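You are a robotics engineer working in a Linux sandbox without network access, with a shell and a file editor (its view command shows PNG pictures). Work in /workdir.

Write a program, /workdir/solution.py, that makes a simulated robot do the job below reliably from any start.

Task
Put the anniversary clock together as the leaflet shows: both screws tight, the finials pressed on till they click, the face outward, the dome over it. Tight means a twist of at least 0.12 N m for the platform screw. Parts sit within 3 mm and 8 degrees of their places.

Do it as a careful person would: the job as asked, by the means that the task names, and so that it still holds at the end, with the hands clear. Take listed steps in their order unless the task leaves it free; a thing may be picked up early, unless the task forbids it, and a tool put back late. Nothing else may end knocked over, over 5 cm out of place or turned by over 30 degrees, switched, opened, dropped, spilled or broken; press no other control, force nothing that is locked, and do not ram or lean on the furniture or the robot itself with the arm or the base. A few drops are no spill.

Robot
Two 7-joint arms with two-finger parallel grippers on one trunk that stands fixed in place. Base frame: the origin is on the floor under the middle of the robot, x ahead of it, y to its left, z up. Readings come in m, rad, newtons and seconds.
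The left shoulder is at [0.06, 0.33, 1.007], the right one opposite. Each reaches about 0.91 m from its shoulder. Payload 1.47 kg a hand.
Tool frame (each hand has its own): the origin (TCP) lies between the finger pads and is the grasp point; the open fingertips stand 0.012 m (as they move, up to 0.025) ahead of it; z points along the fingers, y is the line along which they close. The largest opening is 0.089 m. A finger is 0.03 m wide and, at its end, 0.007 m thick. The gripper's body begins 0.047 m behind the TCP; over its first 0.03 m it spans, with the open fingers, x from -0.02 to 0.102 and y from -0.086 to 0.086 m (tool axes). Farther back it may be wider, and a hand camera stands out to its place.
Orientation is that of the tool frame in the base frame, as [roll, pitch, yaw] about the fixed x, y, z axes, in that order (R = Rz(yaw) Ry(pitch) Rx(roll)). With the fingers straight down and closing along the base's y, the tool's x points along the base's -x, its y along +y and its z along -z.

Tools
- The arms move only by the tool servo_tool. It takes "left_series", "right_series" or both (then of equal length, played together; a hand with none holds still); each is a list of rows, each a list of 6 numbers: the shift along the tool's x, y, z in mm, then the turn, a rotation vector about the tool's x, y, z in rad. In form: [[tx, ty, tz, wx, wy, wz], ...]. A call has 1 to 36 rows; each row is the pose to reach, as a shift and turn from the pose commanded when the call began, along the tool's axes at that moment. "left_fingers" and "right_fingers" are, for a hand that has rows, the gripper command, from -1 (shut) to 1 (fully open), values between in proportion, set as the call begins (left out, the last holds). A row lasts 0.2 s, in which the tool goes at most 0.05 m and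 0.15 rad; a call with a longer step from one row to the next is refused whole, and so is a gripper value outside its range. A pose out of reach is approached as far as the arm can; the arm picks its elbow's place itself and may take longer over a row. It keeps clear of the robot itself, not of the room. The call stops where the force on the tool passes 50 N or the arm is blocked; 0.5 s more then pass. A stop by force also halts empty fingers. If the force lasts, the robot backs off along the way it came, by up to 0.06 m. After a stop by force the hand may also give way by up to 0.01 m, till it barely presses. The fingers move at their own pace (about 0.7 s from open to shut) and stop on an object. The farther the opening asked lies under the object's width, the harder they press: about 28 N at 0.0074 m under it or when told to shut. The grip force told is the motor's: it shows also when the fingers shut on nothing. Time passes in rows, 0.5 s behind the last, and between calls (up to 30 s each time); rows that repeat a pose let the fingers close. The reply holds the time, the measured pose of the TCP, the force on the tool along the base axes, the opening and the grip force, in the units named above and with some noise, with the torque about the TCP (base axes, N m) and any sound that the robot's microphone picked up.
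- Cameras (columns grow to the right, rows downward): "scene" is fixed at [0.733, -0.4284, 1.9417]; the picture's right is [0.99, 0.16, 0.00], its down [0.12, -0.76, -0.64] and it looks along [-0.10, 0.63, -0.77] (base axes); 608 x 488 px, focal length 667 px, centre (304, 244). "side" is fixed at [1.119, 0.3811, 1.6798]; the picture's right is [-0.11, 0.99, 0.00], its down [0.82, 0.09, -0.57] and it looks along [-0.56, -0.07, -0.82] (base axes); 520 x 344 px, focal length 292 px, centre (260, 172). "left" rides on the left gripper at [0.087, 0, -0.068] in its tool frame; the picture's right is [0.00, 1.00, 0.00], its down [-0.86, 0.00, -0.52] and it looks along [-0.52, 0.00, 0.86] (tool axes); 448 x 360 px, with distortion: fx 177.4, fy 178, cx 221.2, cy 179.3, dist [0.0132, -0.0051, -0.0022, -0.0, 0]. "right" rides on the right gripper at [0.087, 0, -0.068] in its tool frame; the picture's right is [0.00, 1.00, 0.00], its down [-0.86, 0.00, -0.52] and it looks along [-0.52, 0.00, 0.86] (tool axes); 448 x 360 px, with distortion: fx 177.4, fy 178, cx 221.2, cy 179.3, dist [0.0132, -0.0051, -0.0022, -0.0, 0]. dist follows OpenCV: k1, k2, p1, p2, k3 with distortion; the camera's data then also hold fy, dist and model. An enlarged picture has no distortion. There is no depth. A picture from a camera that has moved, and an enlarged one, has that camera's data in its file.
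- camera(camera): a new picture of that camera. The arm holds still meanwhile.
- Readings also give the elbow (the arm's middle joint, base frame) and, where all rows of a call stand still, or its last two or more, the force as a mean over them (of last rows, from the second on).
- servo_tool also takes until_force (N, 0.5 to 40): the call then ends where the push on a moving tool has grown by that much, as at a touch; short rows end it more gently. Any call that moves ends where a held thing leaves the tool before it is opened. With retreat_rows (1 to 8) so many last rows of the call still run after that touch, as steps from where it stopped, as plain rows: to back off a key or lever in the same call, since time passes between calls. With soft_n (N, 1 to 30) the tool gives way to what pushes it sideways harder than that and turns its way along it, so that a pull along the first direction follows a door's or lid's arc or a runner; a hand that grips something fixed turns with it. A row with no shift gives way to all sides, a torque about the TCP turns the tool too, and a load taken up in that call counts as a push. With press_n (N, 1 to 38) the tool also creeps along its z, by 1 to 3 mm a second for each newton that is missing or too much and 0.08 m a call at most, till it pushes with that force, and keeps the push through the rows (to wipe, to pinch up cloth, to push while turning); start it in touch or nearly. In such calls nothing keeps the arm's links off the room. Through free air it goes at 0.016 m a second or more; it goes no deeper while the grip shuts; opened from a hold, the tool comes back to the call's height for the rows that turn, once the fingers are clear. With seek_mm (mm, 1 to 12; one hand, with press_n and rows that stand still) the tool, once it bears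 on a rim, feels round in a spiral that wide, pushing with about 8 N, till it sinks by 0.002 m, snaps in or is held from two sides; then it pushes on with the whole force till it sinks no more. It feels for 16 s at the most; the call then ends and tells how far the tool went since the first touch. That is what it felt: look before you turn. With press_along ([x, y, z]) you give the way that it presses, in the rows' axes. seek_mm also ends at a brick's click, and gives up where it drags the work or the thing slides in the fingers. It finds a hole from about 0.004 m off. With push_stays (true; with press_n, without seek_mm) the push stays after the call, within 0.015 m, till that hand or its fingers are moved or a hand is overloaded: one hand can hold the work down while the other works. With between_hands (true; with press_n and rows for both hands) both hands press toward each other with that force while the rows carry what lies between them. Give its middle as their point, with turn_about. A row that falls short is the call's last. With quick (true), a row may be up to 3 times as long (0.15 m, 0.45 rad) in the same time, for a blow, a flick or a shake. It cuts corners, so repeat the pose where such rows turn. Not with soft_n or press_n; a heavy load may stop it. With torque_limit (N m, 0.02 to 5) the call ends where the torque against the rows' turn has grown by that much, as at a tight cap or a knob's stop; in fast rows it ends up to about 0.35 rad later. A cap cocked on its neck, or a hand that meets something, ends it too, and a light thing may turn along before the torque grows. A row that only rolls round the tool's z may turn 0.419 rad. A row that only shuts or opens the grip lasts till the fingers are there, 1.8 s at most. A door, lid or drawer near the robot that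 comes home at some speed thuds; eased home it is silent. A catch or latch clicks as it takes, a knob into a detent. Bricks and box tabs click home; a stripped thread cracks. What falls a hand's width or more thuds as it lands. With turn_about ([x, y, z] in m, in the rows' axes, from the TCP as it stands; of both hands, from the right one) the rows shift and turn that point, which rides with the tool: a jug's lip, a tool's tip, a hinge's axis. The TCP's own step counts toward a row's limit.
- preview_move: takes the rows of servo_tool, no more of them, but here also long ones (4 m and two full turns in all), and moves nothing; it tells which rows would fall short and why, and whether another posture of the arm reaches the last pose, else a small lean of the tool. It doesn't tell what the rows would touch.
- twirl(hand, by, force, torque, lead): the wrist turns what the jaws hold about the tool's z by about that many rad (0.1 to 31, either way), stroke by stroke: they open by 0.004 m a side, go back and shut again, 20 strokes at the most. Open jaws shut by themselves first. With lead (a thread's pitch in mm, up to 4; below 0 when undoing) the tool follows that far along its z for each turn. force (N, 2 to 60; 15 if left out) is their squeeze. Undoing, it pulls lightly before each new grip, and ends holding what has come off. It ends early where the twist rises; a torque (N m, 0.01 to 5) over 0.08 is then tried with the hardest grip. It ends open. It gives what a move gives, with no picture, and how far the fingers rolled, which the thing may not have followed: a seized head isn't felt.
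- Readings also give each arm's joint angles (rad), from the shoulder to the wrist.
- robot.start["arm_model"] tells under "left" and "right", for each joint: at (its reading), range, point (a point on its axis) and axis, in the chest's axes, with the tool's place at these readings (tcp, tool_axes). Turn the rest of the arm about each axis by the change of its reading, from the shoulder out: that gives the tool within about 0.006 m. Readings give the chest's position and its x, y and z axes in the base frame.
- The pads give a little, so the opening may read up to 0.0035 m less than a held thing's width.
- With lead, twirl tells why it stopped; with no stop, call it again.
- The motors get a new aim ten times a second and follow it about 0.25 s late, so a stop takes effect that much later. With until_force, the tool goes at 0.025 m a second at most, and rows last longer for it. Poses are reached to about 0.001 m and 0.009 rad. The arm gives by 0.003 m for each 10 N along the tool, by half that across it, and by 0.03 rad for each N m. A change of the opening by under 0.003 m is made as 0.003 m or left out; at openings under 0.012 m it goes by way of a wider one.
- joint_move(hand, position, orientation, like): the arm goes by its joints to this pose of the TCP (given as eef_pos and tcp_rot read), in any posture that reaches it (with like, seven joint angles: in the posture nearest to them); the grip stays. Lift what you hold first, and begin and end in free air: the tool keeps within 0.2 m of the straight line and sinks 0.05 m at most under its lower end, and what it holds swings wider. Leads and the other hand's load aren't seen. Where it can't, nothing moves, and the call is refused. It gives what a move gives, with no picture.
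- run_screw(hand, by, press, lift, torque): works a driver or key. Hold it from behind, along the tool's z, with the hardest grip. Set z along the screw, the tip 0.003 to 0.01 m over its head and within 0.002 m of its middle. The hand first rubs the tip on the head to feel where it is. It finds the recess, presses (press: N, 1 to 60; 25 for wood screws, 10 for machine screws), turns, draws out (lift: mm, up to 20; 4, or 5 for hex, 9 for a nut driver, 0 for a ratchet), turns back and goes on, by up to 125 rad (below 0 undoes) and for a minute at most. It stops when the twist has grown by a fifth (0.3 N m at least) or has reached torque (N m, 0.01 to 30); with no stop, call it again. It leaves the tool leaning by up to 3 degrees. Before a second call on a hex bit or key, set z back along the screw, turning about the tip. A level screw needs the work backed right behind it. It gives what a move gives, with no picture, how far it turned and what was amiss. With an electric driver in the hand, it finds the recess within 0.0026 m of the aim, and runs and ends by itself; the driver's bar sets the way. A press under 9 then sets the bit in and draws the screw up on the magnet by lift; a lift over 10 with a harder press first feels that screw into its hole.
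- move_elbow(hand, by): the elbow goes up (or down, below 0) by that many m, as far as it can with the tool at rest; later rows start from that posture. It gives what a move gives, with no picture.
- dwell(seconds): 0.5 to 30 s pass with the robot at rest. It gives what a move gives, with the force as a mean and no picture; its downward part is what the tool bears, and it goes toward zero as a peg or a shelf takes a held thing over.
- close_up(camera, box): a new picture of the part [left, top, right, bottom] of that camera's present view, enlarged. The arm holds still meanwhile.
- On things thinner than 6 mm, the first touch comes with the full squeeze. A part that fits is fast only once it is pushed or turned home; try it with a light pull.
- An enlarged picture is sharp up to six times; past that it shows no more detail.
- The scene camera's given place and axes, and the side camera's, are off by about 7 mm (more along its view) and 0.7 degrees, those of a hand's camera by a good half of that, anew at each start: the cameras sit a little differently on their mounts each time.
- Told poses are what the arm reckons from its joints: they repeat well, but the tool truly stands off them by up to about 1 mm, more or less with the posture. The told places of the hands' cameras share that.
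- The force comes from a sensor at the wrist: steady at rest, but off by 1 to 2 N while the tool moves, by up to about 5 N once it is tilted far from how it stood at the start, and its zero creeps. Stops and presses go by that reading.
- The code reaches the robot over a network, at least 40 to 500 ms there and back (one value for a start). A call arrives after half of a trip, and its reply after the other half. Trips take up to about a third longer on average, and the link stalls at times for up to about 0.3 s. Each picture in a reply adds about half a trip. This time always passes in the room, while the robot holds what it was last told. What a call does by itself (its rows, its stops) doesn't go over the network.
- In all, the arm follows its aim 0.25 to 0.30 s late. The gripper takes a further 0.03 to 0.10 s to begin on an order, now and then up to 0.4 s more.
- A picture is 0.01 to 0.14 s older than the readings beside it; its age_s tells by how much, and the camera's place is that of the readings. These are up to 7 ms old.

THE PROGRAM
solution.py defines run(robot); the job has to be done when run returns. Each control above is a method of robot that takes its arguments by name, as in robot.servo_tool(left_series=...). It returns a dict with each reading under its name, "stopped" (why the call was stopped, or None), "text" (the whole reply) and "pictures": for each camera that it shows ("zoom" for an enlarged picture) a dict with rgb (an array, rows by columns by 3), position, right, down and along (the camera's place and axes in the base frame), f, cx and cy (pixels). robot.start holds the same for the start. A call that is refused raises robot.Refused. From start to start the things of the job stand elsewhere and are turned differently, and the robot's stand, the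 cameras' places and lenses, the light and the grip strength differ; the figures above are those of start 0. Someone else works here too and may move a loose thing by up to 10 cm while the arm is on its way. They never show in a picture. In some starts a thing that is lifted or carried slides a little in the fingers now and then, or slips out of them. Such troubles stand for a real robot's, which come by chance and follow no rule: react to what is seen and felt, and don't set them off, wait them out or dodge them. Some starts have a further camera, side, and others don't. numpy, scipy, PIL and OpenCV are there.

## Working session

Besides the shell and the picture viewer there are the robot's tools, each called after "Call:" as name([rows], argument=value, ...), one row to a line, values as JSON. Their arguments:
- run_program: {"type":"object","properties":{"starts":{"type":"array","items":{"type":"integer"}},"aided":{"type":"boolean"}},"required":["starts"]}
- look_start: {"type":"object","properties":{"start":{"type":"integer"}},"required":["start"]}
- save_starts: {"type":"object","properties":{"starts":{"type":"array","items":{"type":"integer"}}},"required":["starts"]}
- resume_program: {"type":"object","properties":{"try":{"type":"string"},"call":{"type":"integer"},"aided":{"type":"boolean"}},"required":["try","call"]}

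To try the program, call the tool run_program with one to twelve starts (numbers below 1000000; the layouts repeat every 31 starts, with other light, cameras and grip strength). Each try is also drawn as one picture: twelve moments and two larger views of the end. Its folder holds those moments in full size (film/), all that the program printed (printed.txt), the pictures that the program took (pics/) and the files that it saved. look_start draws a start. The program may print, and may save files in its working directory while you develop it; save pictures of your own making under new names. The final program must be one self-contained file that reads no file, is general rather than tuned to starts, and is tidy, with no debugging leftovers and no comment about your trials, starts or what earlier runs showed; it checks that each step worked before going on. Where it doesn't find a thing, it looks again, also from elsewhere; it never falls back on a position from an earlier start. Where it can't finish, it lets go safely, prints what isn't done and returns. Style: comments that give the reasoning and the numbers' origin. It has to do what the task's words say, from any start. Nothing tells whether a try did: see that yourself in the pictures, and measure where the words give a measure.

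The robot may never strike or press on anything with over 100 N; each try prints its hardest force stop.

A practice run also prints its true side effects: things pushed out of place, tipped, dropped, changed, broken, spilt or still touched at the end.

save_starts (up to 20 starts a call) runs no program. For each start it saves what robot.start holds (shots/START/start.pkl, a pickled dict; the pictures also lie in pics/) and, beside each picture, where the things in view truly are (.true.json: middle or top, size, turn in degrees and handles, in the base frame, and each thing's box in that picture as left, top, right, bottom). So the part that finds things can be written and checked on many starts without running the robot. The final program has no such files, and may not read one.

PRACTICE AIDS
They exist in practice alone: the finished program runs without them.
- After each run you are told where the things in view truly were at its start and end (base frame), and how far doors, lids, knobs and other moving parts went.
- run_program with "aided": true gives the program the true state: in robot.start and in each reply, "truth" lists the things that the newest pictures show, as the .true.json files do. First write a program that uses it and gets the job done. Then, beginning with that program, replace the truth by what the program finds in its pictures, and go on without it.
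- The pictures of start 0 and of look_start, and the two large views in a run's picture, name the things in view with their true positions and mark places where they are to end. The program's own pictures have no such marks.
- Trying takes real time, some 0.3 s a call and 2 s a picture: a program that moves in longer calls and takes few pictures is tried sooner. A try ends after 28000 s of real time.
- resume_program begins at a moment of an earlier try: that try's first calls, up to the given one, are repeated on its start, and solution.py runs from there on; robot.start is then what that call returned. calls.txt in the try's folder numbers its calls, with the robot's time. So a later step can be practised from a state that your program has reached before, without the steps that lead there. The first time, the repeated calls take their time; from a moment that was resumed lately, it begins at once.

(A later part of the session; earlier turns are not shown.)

Call:
run_program(starts=[1], aided=true)

```text
start 1: the program crashed; ended at 52 s after 27 calls; force stops 0; side effects: none; picture: runs/013_start1/film.png
truly, at the start (base frame, m): clock base middle [0.605, 0.03, 0.788], turned 75.0 degrees; pendulum middle [0.699, 0.225, 0.771], turned -103.0 degrees; pendulum weight middle [0.554, 0.402, 0.756], turned 38.0 degrees; pendulum weight middle [0.556, 0.458, 0.756], turned -72.0 degrees; pendulum weight middle [0.644, 0.371, 0.756], turned -66.0 degrees; pendulum weight middle [0.685, 0.451, 0.756], turned -96.0 degrees; pillar middle [0.66, 0.48, 0.781], turned -90.0 degrees; pillar middle [0.66, 0.42, 0.781], turned -90.0 degrees; platform middle [0.751, 0.485, 0.762], turned -68.0 degrees; clock movement middle [0.659, -0.34, 0.769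], turned 31.0 degrees; clock face middle [0.765, 0.315, 0.776], turned -90.0 degrees; clear dome middle [0.721, -0.163, 0.845], turned -113.0 degrees; platform screw middle [0.58, -0.229, 0.752], turned 109.0 degrees; platform screw middle [0.539, -0.291, 0.744], turned 162.0 degrees; finial middle [0.8, -0.317, 0.754], turned -61.0 degrees; finial middle [0.868, -0.168, 0.746], turned 114.0 degrees
truly, at the end (base frame, m): clock base middle [0.605, 0.03, 0.788], turned 75.0 degrees; pendulum middle [0.605, 0.03, 0.797], turned -105.0 degrees; pendulum weight middle [0.611, 0.418, 0.756], turned 31.0 degrees; pendulum weight middle [0.556, 0.458, 0.756], turned -72.0 degrees; pendulum weight middle [0.644, 0.371, 0.756], turned -66.0 degrees; pendulum weight middle [0.685, 0.451, 0.756], turned -96.0 degrees; pillar middle [0.66, 0.48, 0.781], turned -90.0 degrees; pillar middle [0.66, 0.42, 0.781], turned -90.0 degrees; platform middle [0.751, 0.485, 0.762], turned -68.0 degrees; clock movement middle [0.659, -0.34, 0.769], turned 31.0 degrees; clock face middle [0.765, 0.315, 0.776], turned -90.0 degrees; clear dome middle [0.721, -0.163, 0.845], turned -113.0 degrees; platform screw middle [0.58, -0.229, 0.752], turned 109.0 degrees; platform screw middle [0.539, -0.291, 0.744], turned 162.0 degrees; finial middle [0.8, -0.317, 0.754], turned -61.0 degrees; finial middle [0.868, -0.168, 0.746], turned 114.0 degrees
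#7 t=19 examine pendulum [697.8 224.7 771.7] tilt 0.2 0.8846
plan 0.029713363491143042 [    0.      -0.      62.94 -2221.44 -2221.44     0.  ] 0.2s
#9 t=22 last look pendulum [697.9 224.9 771.5] tilt 0.3 0.7455 0.8607
#12 t=26 grip pendulum 0.0129 0.0129 [ 0.79  0.54 -0.23 -0.08 -5.11  2.71]
#15 t=33 in hand pendulum [603.6  30.  815.1] tilt 0.9 0.6882 [-0.02 -0.11 -0.21  9.96  4.02 -4.37]
#16 t=33 base base [604.4  29.8 787.6] tilt 0.0 0.7993 [-0.15  0.27  0.23 -0.04  0.04 -3.91]
#17 t=35 line up [-0.25 -0.8   0.43]
#18 t=36 line up [0.46 0.34 0.12]
#19 t=38 line up [ 0.79  0.38 -0.17]
#20 t=39 line up [-0.2   0.44  0.02]
#21 t=42 lowered stopped in row 12 (left hand): the force on the tool changed by as much as was asked; the commanded pose now lies on the row's line, as far along as the tool got [-0.16  0.04  0.42] [0.2 1.2 0. ]
#27 t=52 examine weight [553.9 399.8 755.7] tilt 6.3 0.0262
Traceback (most recent call last):
  File "solution.py", line 1330, in run
    views=j.examine(arm,th); t=time.time(); plan=j.direct_plan(arm,th,seat)
  File "solution.py", line 1183, in examine
    raise Trouble(f"the {thing.kind.name} is not where it was")
<run_path>.Trouble: the weight is not where it was
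```

```bash
cd /workdir && wc -l src/*.py dev/*.py
```

```text
   93 src/a_geom.py
   87 src/b_solid.py
  159 src/c_models.py
  229 src/d_vision.py
  125 src/e_arm.py
  288 src/f_world.py
  153 src/h_hands.py
  122 src/i_job.py
    7 dev/build.py
   51 dev/dbg.py
   17 dev/g1.py
   15 dev/g10.py
   17 dev/g2.py
   39 dev/g3.py
   12 dev/g4.py
   45 dev/g5.py
   23 dev/g6.py
   12 dev/g7.py
   23 dev/g8.py
   32 dev/g9.py
   11 dev/mont.py
    9 dev/off.py
   24 dev/p1.py
   17 dev/rect.py
   66 dev/tools.py
   74 dev/x0.py
 1750 total
```

```bash
cd /workdir && cat src/a_geom.py src/b_solid.py src/c_models.py
```

```text
import functools
import itertools

import cv2
import numpy as np
from scipy import ndimage
from scipy.spatial import ConvexHull, cKDTree
from scipy.spatial.transform import Rotation

MM = 1e-3
UP = np.array([0.0, 0.0, 1.0])
HANDS = ("left", "right")


# ---------------------------------------------------------------- poses (4 x 4 matrices)

def unit(v):
    v = np.asarray(v, float)
    return v / max(np.linalg.norm(v), 1e-12)


def norm(v):
    return float(np.linalg.norm(v))


def shift(x=0.0, y=0.0, z=0.0):
    T = np.eye(4)
    T[:3, 3] = x, y, z
    return T


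def turn(x=0.0, y=0.0, z=0.0):
    """The pose turned by this rotation vector."""
    T = np.eye(4)
    T[:3, :3] = cv2.Rodrigues(np.array([x, y, z], float))[0]
    return T


def inv(T):
    out = np.eye(4)
    out[:3, :3] = T[:3, :3].T
    out[:3, 3] = -T[:3, :3].T @ T[:3, 3]
    return out


def apply(T, points):
    return np.asarray(points, float) @ T[:3, :3].T + T[:3, 3]


def to_row(T):
    """Shift and rotation vector of a pose."""
    return np.r_[T[:3, 3], Rotation.from_matrix(T[:3, :3]).as_rotvec()]


def from_row(row):
    return shift(*row[:3]) @ turn(*row[3:])


def frame(origin, z, x):
    """The pose with this z axis and its x axis as near to x as can be."""
    z = unit(z)
    x = np.asarray(x, float) - z * (z @ x)
    x = unit(x if norm(x) > 1e-6 else np.cross(z, [0.3, 0.9, 0.1]))
    T = np.eye(4)
    T[:3] = np.c_[x, np.cross(z, x), z, origin]
    return T


def angle(a, b):
    return float(np.arctan2(norm(np.cross(a, b)), np.dot(a, b)))


def swing(a, b, share=1.0):
    """That share of the shortest turn from direction a to direction b."""
    axis = np.cross(a, b)
    if norm(axis) < 1e-9:
        axis = np.cross(a, [0.3, 0.9, 0.1])
    return turn(*(unit(axis) * angle(a, b) * share))


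def level(azimuth):
    return np.array([np.cos(azimuth), np.sin(azimuth), 0.0])


def azimuth(v):
    return float(np.arctan2(v[1], v[0]))


def upright(T):
    """T with its tilt taken out."""
    return frame(T[:3, 3], UP, swing(T[:3, 2], UP)[:3, :3] @ T[:3, 0])


# ---------------------------------------------------------------- solids made of convex pieces

BRASS, STEEL, HOLE, BLACK, BLUE, WOOD, HEAD, DIAL, OTHER, NOTHING = range(10)


class Piece:
    """A convex solid of one stuff, from points in mm."""

    def __init__(self, points, stuff):
        hull = ConvexHull(np.asarray(points, float) * MM)
        self.points = hull.points[hull.vertices]
        keep = np.unique(hull.equations.round(5), axis=0, return_index=True)[1]
        self.planes = hull.equations[keep]
        self.middle = (self.points.min(0) + self.points.max(0)) / 2
        self.radius = np.linalg.norm(self.points - self.middle, axis=1).max()
        self.stuff = stuff

    def entry(self, origin, rays):
        """How far along each ray it enters the piece (inf where it misses)."""
        out = np.full(len(rays), np.inf)
        to = self.middle - origin
        near = np.flatnonzero(to @ to - (rays @ to) ** 2 < self.radius ** 2)
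        if len(near):
            slope = rays[near] @ self.planes[:, :3].T
            t = -(self.planes[:, :3] @ origin + self.planes[:, 3]) / np.where(slope == 0, 1e-12, slope)
            enter = np.where(slope < 0, t, -np.inf).max(1)
            leave = np.where(slope >= 0, t, np.inf).min(1)
            out[near] = np.where((enter < leave) & (enter > 0), enter, np.inf)
        return out

    def distance(self, points):
        """Distance of points from the piece, negative inside (a little short off its corners)."""
        return (points @ self.planes[:, :3].T + self.planes[:, 3]).max(1)


def turned(profile, stuff=BRASS, at=(0, 0), sides=24):
    """A convex turned piece from (radius, height) pairs."""
    a = np.arange(sides) * 2 * np.pi / sides
    return Piece([(at[0] + r * np.cos(t), at[1] + r * np.sin(t), z) for r, z in profile for t in a], stuff)


def block(x, y, z, stuff=BRASS, yaw=0.0):
    """A box; a single number for an extent means from minus to plus that."""
    spans = [(-s, s) if np.isscalar(s) else s for s in (x, y, z)]
    return Piece(apply(turn(z=yaw), list(itertools.product(*spans))), stuff)


def pin(at, foot, top, radius=1.8):
    return turned([(radius, foot), (radius, top - 0.7), (radius - 0.7, top)], STEEL, at, 16)


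def mouth(at, z, radius):
    """The dark opening of a hole: a film on the face at height z."""
    return turned([(radius, z - 0.04), (radius, z + 0.04)], HOLE, at, 16)


def thinned(points, spacing):
    """One point for each cube of that size."""
    return points[np.unique(np.floor(points / spacing).astype(int), axis=0, return_index=True)[1]]


def skin(piece, spacing):
    """Points all over a piece's surface."""
    out = [piece.points]
    for a, b, c in piece.points[ConvexHull(piece.points).simplices]:
        n = int(max(norm(a - b), norm(b - c), norm(c - a)) / spacing * 1.4) + 1
        i, j = np.triu_indices(n + 1)
        out.append(a + np.outer(i, b - a) / n + np.outer(n - j, c - a) / n)
    return thinned(np.vstack(out), spacing)


class Solid:
    """Pieces that show in a picture, and clear ones that are only in the way."""

    def __init__(self, pieces, clear=(), spacing=2 * MM):
        self.pieces, self.clear, self.spacing = list(pieces), list(clear), spacing
        self.points = np.vstack([p.points for p in self.pieces + self.clear])
        self.low, self.high = self.points.min(0), self.points.max(0)
        self.middle = (self.low + self.high) / 2
        self.radius = np.linalg.norm(self.points - self.middle, axis=1).max()

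    def cloud(self):
        bulk = [p for p in self.pieces + self.clear if p.stuff != HOLE]
        return thinned(np.vstack([skin(p, self.spacing) for p in bulk]), self.spacing)


# ---------------------------------------------------------------- the kit, measured in the hand cameras' pictures
# Millimetres. A part's origin is the middle of its underside, and its z is up in the finished clock.

SIDES = (-1, 1)
ROD, ROD_TOP, PLINTH, LEDGE = 42.0, 95.4, 25.5, 16.3
ARM_PIN, ARM_TOP = 15.9, 9.7
PILLAR_HEIGHT, PLATFORM_THICK, CASE_TOP, SHANK = 65.8, 4.2, 36.0, 3.5
BOARD_THICK = 8 * MM

BASE = Solid([
    turned([(70.8, 0), (70.8, 6), (66.8, 10)], sides=96), turned([(66.8, 8), (66.8, LEDGE)], sides=64),
    turned([(58.7, LEDGE), (58.7, 23), (56.2, PLINTH)], sides=64), block(15, 15, (PLINTH, 32.5)),
    *[turned([(4, PLINTH), (4, ROD_TOP)], STEEL, (s * ROD, 0)) for s in SIDES],
    *[mouth((s * ROD, 0), ROD_TOP, 2.65) for s in SIDES]], spacing=3 * MM)

PENDULUM = Solid([
    block(4.9, 4.9, (0, 7.3)), *[block(27.2, 2.75, (7.3, ARM_TOP), yaw=s * np.pi / 4) for s in SIDES],
    turned([(2.95, ARM_TOP), (2.95, 34)]), turned([(2.95, 34), (6.45, 37), (6.45, 52.8), (1.5, 58)]),
    turned([(1.5, 58), (1.5, 62.5)]),
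    *[pin((x * ARM_PIN, y * ARM_PIN), ARM_TOP, 23, 1.9) for x in SIDES for y in SIDES]])

WEIGHT = Solid([turned([(5, 0), (7.6, 2.8), (8, 5.5), (8, 10.3), (7.6, 13), (5, 15.8)]),
                mouth((0, 0), 0, 2.6), mouth((0, 0), 15.8, 2.6)])

PILLAR = Solid([
    turned([(6.9, 6), (6.9, PILLAR_HEIGHT - 6)]), turned([(7.9, 0), (7.9, 4), (6.4, 6.5)]),
    turned([(7.9, PILLAR_HEIGHT), (7.9, PILLAR_HEIGHT - 4), (6.4, PILLAR_HEIGHT - 6.5)]),
    mouth((0, 0), 0, 4.6), mouth((0, 0), PILLAR_HEIGHT, 4.6)])

PLATFORM = Solid([
    block(52, 14, (0, PLATFORM_THICK)), *[pin((s * 12, 0), PLATFORM_THICK, 12.5) for s in SIDES],
    *[turned([(4.6, -0.04), (4.6, PLATFORM_THICK + 0.04)], HEAD, (s * ROD, 0), 16) for s in SIDES]])

SCREW = Solid([
    turned([(2.2, 0), (2.2, SHANK)], HEAD), turned([(6, SHANK), (6, 4.1)], STEEL),
    turned([(4.5, 4.1), (4.5, 6.4), (3.4, 7.8)], HEAD)], spacing=1.5 * MM)

# The channel for the face runs along the movement's -y side, between two stops and behind two lips.
MOVEMENT = Solid([
    block(24, 11, (0, CASE_TOP)), block(28.4, (-18, -11), (0, 3)),
    *[block((s * 21, s * 28.4), (-18, -15), (0, 21.3)) for s in SIDES],
    *[block((s * 25.6, s * 28.4), (-15, -11), (0, 21.3)) for s in SIDES],
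    *[pin((s * 17, 2), CASE_TOP, 42.5) for s in SIDES]])

FINIAL = Solid([turned([(5.85, 0), (5.85, 16.1), (2.5, 19.1)]), turned([(2.5, 19.1), (4.1, 22.5), (0.7, 31)])])

# The dial is on the face's -y side.
FACE = Solid([
    Piece([(s * x, y, z) for s in SIDES for y in (-1.5, 1.5)
           for x, z in [(23.3, 0), (24.8, 1.5), (24.8, 48.9), (13, 55.4), (0.1, 57.4)]], BRASS),
    Piece([(22 * np.cos(a), y, 27 + 22 * np.sin(a)) for a in np.arange(32) * np.pi / 16 for y in (-1.6, -1.4)], DIAL)])

DOME = Solid(
    [turned([(9.5, 193.6), (11, 192), (11, 180), (7, 175.3)]), turned([(7, 175.3), (14.5, 171.5), (14.5, 170)]),
     *[Piece([(r * np.cos(t), r * np.sin(t), z) for t in (a, a + np.pi / 16) for r in (62.5, 63.7) for z in (0, 5.4)],
             BRASS) for a in np.arange(32) * np.pi / 16]],
    [turned([(63.5, 0), (63.5, 130), (57, 147), (42, 161), (22, 169), (8, 171)], OTHER)], 4 * MM)


def board(fixtures):
    """A blue board, with its origin in the middle of its top; x runs to the right as the robot sees it."""
    solid = Solid([block(135, 130, (-0.1, 0), BLUE), block(135, 130, (-8, -0.1), OTHER), *fixtures])
    # Its flat top counts as ground; only the rim and the fixtures are obstacles.
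    top = skin(solid.pieces[0], 2 * MM)
    solid.cloud = np.vstack([top[(np.abs(top[:, :2]) > [0.133, 0.128]).any(1)], Solid(fixtures).cloud])
    return solid


LEFT_BOARD = board([
    *[turned([(1.8, 0), (1.8, 8)], WOOD, (x, -90), 8) for x in (-90, -40, 10, 60)],
    *[block((x - 4, x + 4), (55, 95), (0, 9.5), WOOD) for x in (-75, -15)],
    block((68.5, 101.5), 16.5, (0, 7), WOOD), block((55, 95), (80, 90), (0, 9), WOOD)])

RIGHT_BOARD = board([
    *[turned([(1.8, 0), (1.8, 6)], WOOD, (100, y), 8) for y in (40, 95)],
    *[turned([(8, 0), (8, 12.4)], WOOD, (x, -100)) for x in (60, 105)],
    *[block((-104, -14), (y - 2.5, y + 2.5), (0, 7), WOOD) for y in (-70, -110)],
    # The screwdriver in its cradle: handle and blade, as boxes that leave it room to roll.
    block((-112, -50), (-109, -71), (0, 33), OTHER), block((-50, -10), (-95, -85), (0, 21), OTHER)])

LEAFLET = Solid([], [Piece([(x, y, z) for x in (-200, 200) for y, z in ((0, 0), (160, 0), (90, 285), (100, 285))], OTHER)], 8 * MM)


# ---------------------------------------------------------------- the hand

CAMERA_MOUNT = frame([0.0865, 0, -0.0676], [-0.517, 0, 0.856], [0, 1, 0])
FULL_OPENING = 0.089
FINGER_HALF, FINGER_CORNER = 15.7, 3.5


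def fingertip(opening):
    """How far the tips stand ahead of the TCP: 12 mm when open, and they swing on links of 55 mm."""
    return 0.012 + np.sqrt(0.055 ** 2 - (opening / 2 - 0.009) ** 2) - 0.042


def finger_plate(half, y, z, corner):
    arc = np.linspace(0, np.pi / 2, 4)
    rim = [(half - corner + corner * np.cos(a), z[1] - corner + corner * np.sin(a)) for a in arc] + [(half, z[0])]
    return Piece([(s * x, side, height) for s in SIDES for x, height in rim for side in y], BLACK)


@functools.lru_cache(maxsize=64)
def _fingers(tenths):
    h, tip = tenths / 20, fingertip(tenths * 1e-4) / MM
    return Solid([piece for s in SIDES for piece in (
        finger_plate(14.7, (s * h, s * (h + 2.1)), (tip - 38, tip - 1.4), 3),
        finger_plate(FINGER_HALF, (s * (h + 2.1), s * (h + 7)), (tip - 38, tip), 4),
        finger_plate(7.8, (s * (h + 7), s * (h + 13.9)), (tip - 50, tip - 8.7), 5),
        block(14, (s * (h + 1), s * (h + 22)), (tip - 62, tip - 32), OTHER))])


def fingers(opening):
    """The fingers as they show in a picture: pad, plate, boss and joint."""
    return _fingers(round(opening * 1e4))


def hand_boxes(opening, gap=None):
    """Low and high corners of boxes round the hand's +y half; the fingers come first.

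    With gap, the fingers' boxes cover all openings from that one up.
    """
    h, tip = opening / 2 / MM, fingertip(opening if gap is None else gap) / MM
    inner = h if gap is None else gap / 2 / MM
    return np.array([
        [(-FINGER_HALF, inner, tip - 41), (FINGER_HALF, h + 7, tip)],
        [(-8, inner, tip - 41), (8, h + 14, tip - 8.7)],
        [(-15, inner, tip - 70), (15, h + 20, tip - 39)],
        [(-14, h + 20, tip - 75), (14, h + 36, tip - 50)],
        [(-9, h + 36, -100), (9, h + 53, tip - 60)],
        [(-28, -54, -100), (34, 54, -47)],          # body
        [(-42, -54, -290), (42, 54, -100)],         # body and wrist
        [(-59, -19, -125), (-28, 19, -80)],         # connector
        [(66, -26, -102), (118, 26, -55)],          # camera
        [(34, -14, -130), (90, 14, -85)]]) * MM     # its bracket


def box_gaps(points, boxes, rounded=0):
    """The least distance of the points from each box; the first so many boxes have a finger's round corners."""
    if not len(points):
        return np.full(len(boxes), 1.0)
    over = np.abs(points[None] - boxes.mean(1)[:, None]) - np.diff(boxes, axis=1) / 2
    r = FINGER_CORNER * MM
    x, z = over[:rounded, :, 0] + r, over[:rounded, :, 2] + r
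    over[:rounded, :, 0] = np.hypot(np.maximum(x, 0), np.maximum(z, 0)) + np.minimum(np.maximum(x, z), 0) - r
    over[:rounded, :, 2] = -1
    outside = np.maximum(over, 0)
    return (np.sqrt(np.einsum("bpk,bpk->bp", outside, outside)) + np.minimum(over.max(2), 0)).min(1)


def hand_corners(boxes):
    """The points of the hand that could touch a flat top first."""
    (_, inner, _), (half, outer, tip) = boxes[0]
    r = FINGER_CORNER * MM
    tips = [(s * (half - r + r * np.cos(a)), y, tip - r + r * np.sin(a))
            for s in SIDES for y in (inner, outer) for a in np.linspace(0, np.pi / 2, 5)]
    points = np.vstack([tips] + [list(itertools.product(*box.T)) for box in boxes[1:]])
    return np.vstack([points, points * [1, -1, 1]])
```

```bash
cd /workdir && cat src/d_vision.py src/e_arm.py
```

```text
# ---------------------------------------------------------------- pictures and fitting solids to them

class View:
    """An undistorted picture. told is the camera's pose as the robot gives it; eye.offset corrects it."""

    def __init__(self, picture, eye, hidden_by=()):
        self.eye, self.hidden_by = eye, list(hidden_by)
        self.f, self.centre = picture["f"], np.array([picture["cx"], picture["cy"]])
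        self.told = frame(picture["position"], picture["along"], np.asarray(picture["right"], float))
        self.tool, self.rgb = self.told @ inv(CAMERA_MOUNT), picture["rgb"]
        self.size = np.array(self.rgb.shape[1::-1])
        self.smooth = cv2.GaussianBlur(self.rgb.astype(np.float32), (0, 0), 0.8) * eye.gains
        r, g, b = cv2.split(self.smooth)
        # Ratios, so that shade leaves the two hues alone; the constants keep near-black quiet.
        self.tones = cv2.merge([(g - b) / (g + b + 16), np.log(g + 16) / 4, (r - g) / (r + g + 16)])

    @property
    def pose(self):
        return self.told @ self.eye.offset

    def pixels(self, points):
        """Pixels of points that are given in the camera's frame."""
        return self.centre + self.f * points[..., :2] / np.maximum(points[..., 2:], 1e-3)

    def project(self, points):
        return self.pixels(apply(inv(self.pose), points))

    def rays(self, pixels):
        d = np.c_[(np.atleast_2d(pixels) - self.centre) / self.f, np.ones(len(np.atleast_2d(pixels)))]
        return d / np.linalg.norm(d, axis=1, keepdims=True) @ self.pose[:3, :3].T

    def on_plane(self, pixels, z):
        rays, origin = self.rays(pixels), self.pose[:3, 3]
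        return origin + rays * ((z - origin[2]) / np.minimum(rays[:, 2:], -1e-6))

    def inside(self, pixels, margin=0):
        return ((pixels >= margin) & (pixels <= self.size - 1 - margin)).all(-1)


class Eye:
    """What is known of one camera: how it truly sits on its mount, and its colour balance."""

    def __init__(self):
        self.offset = np.eye(4)
        self.gains = np.ones(3, np.float32)


def first_hits(view, pixels, placed):
    """For each pixel the nearest of the (solid, pose) pairs' pieces: its running number, stuff and distance."""
    rays, origin = view.rays(pixels), view.pose[:3, 3]
    depth, stuff = [np.full(len(rays), 1e3)], [NOTHING]
    for solid, T in placed:
        local_origin, local_rays = apply(inv(T), origin), rays @ T[:3, :3]
        depth += [p.entry(local_origin, local_rays) for p in solid.pieces]
        stuff += [p.stuff for p in solid.pieces]
    nearest = np.argmin(depth, axis=0)
    return nearest - 1, np.array(stuff)[nearest], np.min(depth, axis=0)


def outline(view, solid, T, others, spacing):
    """Visible points on the borders of a solid's pieces: place, outward normal, stuff within and without."""
    to_camera = inv(view.pose) @ T
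    places, normals, owners = [], [], []
    for k, piece in enumerate(solid.pieces):
        uv = view.pixels(apply(to_camera, piece.points))
        ring = cv2.convexHull(uv.astype(np.float32), returnPoints=False)[:, 0]
        after = np.roll(ring, -1)
        sides = uv[after] - uv[ring]
        lengths = np.maximum(np.hypot(*sides.T), 1e-9)
        ends = np.cumsum(lengths)
        s = np.linspace(0, ends[-1], int(np.clip(ends[-1] / spacing, 8, 400)), endpoint=False) + 0.5
        i = np.minimum(np.searchsorted(ends, s), len(ring) - 1)
        share = (1 - (ends[i] - s) / lengths[i])[:, None]
        places.append(piece.points[ring[i]] * (1 - share) + piece.points[after[i]] * share)
        normals.append(sides[i, ::-1] * [1, -1] / lengths[i, None])
        owners.append(np.full(len(s), k))
    places, normals, owners = np.vstack(places), np.vstack(normals), np.concatenate(owners)
    uv = view.pixels(apply(to_camera, places))
    keep = view.inside(uv, 3)
    places, normals, owners, uv = places[keep], normals[keep], owners[keep], uv[keep]
    n = len(uv)
    piece, stuff, depth = first_hits(view, np.vstack([uv - normals, uv + 2 * normals]),
                                     [(solid, T), *others, *view.hidden_by])
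    foreign_in_front = (piece[n:] >= len(solid.pieces)) & (depth[n:] < depth[:n] + 2 * MM)
    shows = (stuff[:n] != stuff[n:]) | (depth[n:] > depth[:n] + 6 * MM) & (piece[n:] >= len(solid.pieces))
    keep = (piece[:n] == owners) & shows & (stuff[:n] != OTHER) & ~foreign_in_front
    return places[keep], normals[keep], stuff[:n][keep], stuff[n:][keep]


def edge_strength(change, within, without):
    """How well each outward change of (yellow, light, red) suits a border between these stuffs."""
    yellow, light, red = change[..., 0], change[..., 1], change[..., 2]
    any_change = np.sqrt(yellow ** 2 + light ** 2 + red ** 2)
    within, without = within[:, None], without[:, None]
    return np.select(
        [within == without, within == HOLE, without == HOLE, within == BRASS, within == BLACK, within == BLUE,
         without == BRASS, (within == WOOD) & (without == BLUE)],
        [any_change / 2, light, -light, -yellow, light, yellow, yellow, -yellow], any_change)


def changes_across(image, uv, normals, steps):
    """How the image changes along each normal at these steps (pixels), as a mean of three lanes."""
    steps = np.r_[steps[0] - 1, steps, steps[-1] + 1]
    profile = 0
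    for aside in (-1.2, 0, 1.2):
        at = (uv + aside * normals[:, ::-1] * [1, -1])[:, None] + steps[:, None] * normals[:, None]
        profile = profile + cv2.remap(image, at.astype(np.float32), None, cv2.INTER_LINEAR,
                                      borderMode=cv2.BORDER_REPLICATE) / 3
    return profile[:, 2:] - profile[:, :-2]


def best_peak(strength, steps, merit):
    """Place (to a fraction of a step) and height of each row's peak of highest merit."""
    a, b, c = strength[:, :-2], strength[:, 1:-1], strength[:, 2:]
    merit = np.where((b >= a) & (b > c), merit[:, 1:-1], 0)
    i, k = np.arange(len(strength)), merit.argmax(1)
    a, b, c = a[i, k], b[i, k], c[i, k]
    fine = np.clip(0.5 * (a - c) / np.minimum(a - 2 * b + c, -1e-9), -0.5, 0.5)
    return steps[1:-1][k] + fine, np.where(merit[i, k] > 0, b, 0)


def find_edges(view, uv, normals, within, without, reach):
    """Offset (pixels, along the normal) and strength of the likeliest edge within reach of each point."""
    steps = np.arange(-reach - 1, reach + 2.0)
    strength = edge_strength(changes_across(view.tones, uv, normals, steps), within, without)
    # Strong edges count alike (0.08 is a clear one), so that of two the nearer is taken.
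    offset, strength = best_peak(strength, steps, np.tanh(strength / 0.08) * np.exp(-0.8 * (steps / reach) ** 2))
    # Ratios draw a blurred edge toward its dark side, so its exact place is taken from the plain
    # colours: for brass from the blue, of which brass has little in light and shade alike.
    steps = np.arange(-3.0, 4.0)
    change = changes_across(view.smooth, uv + offset[:, None] * normals, normals, steps)
    plain = np.where(((within == BRASS) & (without != BRASS))[:, None], change[..., 2], np.linalg.norm(change, axis=2))
    fine, height = best_peak(plain, steps, plain)
    return offset + np.where(height > 4, fine, 0), strength


def edge_equations(view, T, border, reach):
    """Residuals, weights and their derivatives by the solid's pose and by the camera's offset."""
    places, normals, within, without = border
    to_camera = inv(view.pose) @ T
    P = apply(to_camera, places)
    uv = view.pixels(P)
    offset, strength = find_edges(view, uv, normals, within, without, reach)
    slope = np.c_[normals, -((uv - view.centre) * normals).sum(1) / view.f] * view.f / P[:, 2:]
    local = slope @ to_camera[:3, :3]
    weight = np.clip((strength - 0.012) / 0.04, 0, 1)
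    return offset, weight, np.c_[local, np.cross(places, local)], -np.c_[slope, np.cross(P, slope)]


def pixels_per_metre(view, point):
    return view.f / max(apply(inv(view.pose), point)[2], 0.02)


def belief(doubt, axes=np.eye(4)):
    """Inverse covariance of a solid's pose, from doubts (m, rad) in axes that are given in the solid's frame."""
    R, p = axes[:3, :3].T, axes[:3, 3]
    A = np.block([[R, R @ np.cross(np.eye(3), p).T], [np.zeros((3, 3)), R]]) / np.asarray(doubt)[:, None]
    return A.T @ A


FREE = belief([0.005, 0.005, 0.005, 0.3, 0.3, 0.3])
FLAT = belief([0.005, 0.005, 0.005, 1e-3, 1e-3, 0.3])


def weighed_edges(view, T, solid, border, reach, progress):
    """Edge equations of one view, looking less far for edges as the fit goes on.

    All points of a view err together by about 0.06 mm or 0.2 pixels, however many there are.
    """
    scale = pixels_per_metre(view, apply(T, solid.middle))
    far = max(reach * scale, 3)
    span = int(min(far * (3 / far) ** progress, 40))
    offset, weight, by_pose, by_eye = edge_equations(view, T, border, span)
    found = (np.abs(offset) < max(1.5, 0.25 * MM * scale)) & (weight > 0.15)
    weight = weight / (1 + (offset / (0.3 * span)) ** 2) * 2 / (max(len(weight), 40) * max(0.2, 6e-5 * scale) ** 2)
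    return offset, weight, by_pose, by_eye, found


def fit(solid, T, views, prior=FREE, others=(), reach=3 * MM, rounds=4, spacing=5):
    """Move a solid from T till its outline lies on the edges in the views.

    Returns the pose, and the share of the outline that has an edge under it.
    """
    guess, share = T, 0.0
    for k in range(rounds):
        borders = [(v, outline(v, solid, T, others, spacing)) for v in views]
        borders = [(v, b) for v, b in borders if len(b[0]) > 3]
        if not borders:
            return T, 0.0
        for _ in range(3):
            H, g, hits = prior.copy(), -prior @ to_row(inv(guess) @ T), []
            for view, border in borders:
                offset, weight, J, _, found = weighed_edges(view, T, solid, border, reach, k / max(rounds - 1, 1))
                H += J.T @ (J * weight[:, None])
                g += J.T @ (weight * offset)
                hits.append(found)
            T = T @ from_row(np.linalg.solve(H, g))
            share = float(np.concatenate(hits).mean())
    return T, share


def calibrate(eye, sightings, reach, rounds=6):
    """Fit the camera's offset on its mount together with the poses of things that it saw.

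    sightings: [solid, pose, views, prior] each; the poses are updated in place.
    """
    guesses, n = [s[1] for s in sightings], 6 * len(sightings)
    mount = belief([0.004, 0.004, 0.004, 0.007, 0.007, 0.007])
    for k in range(rounds):
        H, g = np.zeros((n + 6, n + 6)), np.zeros(n + 6)
        H[n:, n:], g[n:] = mount, -mount @ to_row(eye.offset)
        for i, (solid, T, views, prior) in enumerate(sightings):
            own = np.arange(6 * i, 6 * i + 6)
            both = np.r_[own, n:n + 6]
            H[np.ix_(own, own)] += prior
            g[own] -= prior @ to_row(inv(guesses[i]) @ T)
            for view in views:
                border = outline(view, solid, T, (), 6)
                if len(border[0]) > 3:
                    offset, weight, by_pose, by_eye, _ = weighed_edges(view, T, solid, border, reach, k / (rounds - 1))
                    J = np.c_[by_pose, by_eye]
                    H[np.ix_(both, both)] += J.T @ (J * weight[:, None])
                    g[both] += J.T @ (weight * offset)
        steps = np.linalg.solve(H, g).reshape(-1, 6)
        for sighting, step in zip(sightings, steps):
            sighting[1] = sighting[1] @ from_row(step)
        eye.offset = eye.offset @ from_row(steps[-1])


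# ---------------------------------------------------------------- the arms

ARM_SPAN = 0.636    # shoulder to wrist with the elbow nearly straight (0.649 at the very most)
WRIST_LIMIT = 2.85  # the last joint stops a little short of half a turn to each side


class Trouble(Exception):
    """A step did not work; the caller looks again and tries anew."""


def cross(a, b):
    return np.stack([a[..., 1] * b[..., 2] - a[..., 2] * b[..., 1], a[..., 2] * b[..., 0] - a[..., 0] * b[..., 2],
                     a[..., 0] * b[..., 1] - a[..., 1] * b[..., 0]], -1)


def lengths(v):
    return np.sqrt((v * v).sum(-1))


class Arm:
    def __init__(self, link, name):
        self.link, self.name, self.eye = link, name, Eye()
        self.shoulder = np.array(link.reply["chest position"]) + [0.06, 0.33 if name == "left" else -0.33, 0]
        self.held = None    # (thing, its pose in the tool frame)

    def reading(self, key):
        return np.array(self.link.reply[f"{self.name}_{key}"], float)

    @property
    def pose(self):
        T = shift(*self.reading("eef_pos"))
        T[:3, :3] = Rotation.from_euler("xyz", self.reading("tcp_rot")).as_matrix()
        return T

    @property
    def opening(self):
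        return float(np.clip(self.reading("gripper_width"), 0, FULL_OPENING))

    # The wrist's last two axes cross 247 mm behind the TCP, and the forearm ends 76 mm aside from there.
    def wrist(self, T):
        z = T[..., :3, 2]
        hub = T[..., :3, 3] - 0.247 * z
        aside = hub - self.shoulder
        aside = aside - z * (aside * z).sum(-1, keepdims=True)
        return hub - 0.076 * aside / np.maximum(lengths(aside), 1e-6)[..., None]

    def neutral_x(self, position, z):
        """Where the tool's x points with the last joint at zero: away from the shoulder, swung along with z."""
        out = (position - 0.247 * z - self.shoulder) * [1, 1, 0]
        out = out / lengths(out)[..., None]
        return out - (z - UP) * ((out * z).sum(-1) / np.maximum(1 - z[..., 2], 1e-6))[..., None]

    def twist(self, T):
        z, x = T[..., :3, 2], T[..., :3, 0]
        u = self.neutral_x(T[..., :3, 3], z)
        return np.arctan2((cross(u, x) * z).sum(-1), (u * x).sum(-1))

    def strain(self, T):
        """How awkward each pose is for this arm; infinite where it can't be taken."""
        wrist, twist = self.wrist(T), np.abs(self.twist(T))
        span, out = lengths(wrist - self.shoulder), lengths((wrist - self.shoulder)[..., :2])
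        inward = -(T[..., :2, 2] * (wrist - self.shoulder)[..., :2]).sum(-1) / out
        possible = (span < ARM_SPAN) & (out > 0.19) & (twist < WRIST_LIMIT) & (inward < 0.8) & (T[..., 2, 2] < 0.1)
        return np.where(possible, np.maximum(span - 0.6, 0) * 12 + 0.08 * twist + np.maximum(twist - 2.3, 0)
                        + np.maximum(0.26 - out, 0) * 10 + np.maximum(inward, 0), np.inf)

    def posed(self, position, z, twist):
        position, z = np.asarray(position, float), unit(z)
        return frame(position, z, self.neutral_x(position, z)) @ turn(z=twist)

    def between(self, A, B, step=0.04):
        """Poses from A to B, turning the way round that the last joint allows; none more than 0.14 rad apart."""
        a, b, way = self.twist(A), self.twist(B), norm(A[:3, 3] - B[:3, 3])
        n = int(np.ceil(max(way / step, (angle(A[:3, 2], B[:3, 2]) + abs(a - b) + 2.5 * way) / 0.135, 1)))
        while True:
            poses = [self.posed(A[:3, 3] + (B[:3, 3] - A[:3, 3]) * s,
                                swing(A[:3, 2], B[:3, 2], s)[:3, :3] @ A[:3, 2], a + (b - a) * s)
                     for s in np.arange(1, n + 1) / n]
            if all(np.trace(P[:3, :3].T @ Q[:3, :3]) > 1 + 2 * np.cos(0.14) for P, Q in zip([A] + poses, poses)):
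                return poses
            n += 2

    def play(self, poses, opening=None, **options):
        """Go through the poses. Returns why the arm stopped short, or None."""
        poses = list(poses)
        if opening is not None:
            options[f"{self.name}_fingers"] = float(np.clip(2 * opening / FULL_OPENING - 1, -1, 1))
        while poses:
            here, rows = inv(self.pose), []
            while poses and len(rows) < 36:
                row = to_row(here @ poses[0])
                if rows and norm(row[3:]) > 2.6:
                    break
                rows.append([float(v) for v in row * [1000, 1000, 1000, 1, 1, 1]])
                poses.pop(0)
            why = self.link.call("servo_tool", **{f"{self.name}_series": rows}, **options)
            if why:
                return why
        return None

    def go(self, *stations, opening=None, step=0.04, **options):
        poses = [self.pose]
        for T in stations:
            poses += self.between(poses[-1], T, step)
        return self.play(poses[1:] + poses[-1:], opening, **options)

    def grip(self, opening):
        self.play([self.pose], opening)


class Link:
    """The robot, and the newest readings that it gave."""

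    def __init__(self, robot):
        self.robot, self.reply = robot, robot.start

    def call(self, tool, **arguments):
        """Run a tool that moves; returns why it ended early, or None."""
        try:
            self.reply = getattr(self.robot, tool)(**arguments)
        except self.robot.Refused as refusal:
            raise Trouble(f"{tool} was refused: {refusal}")
        return self.reply["stopped"] or next((key for key in self.reply if "out of reach" in key), None)
```

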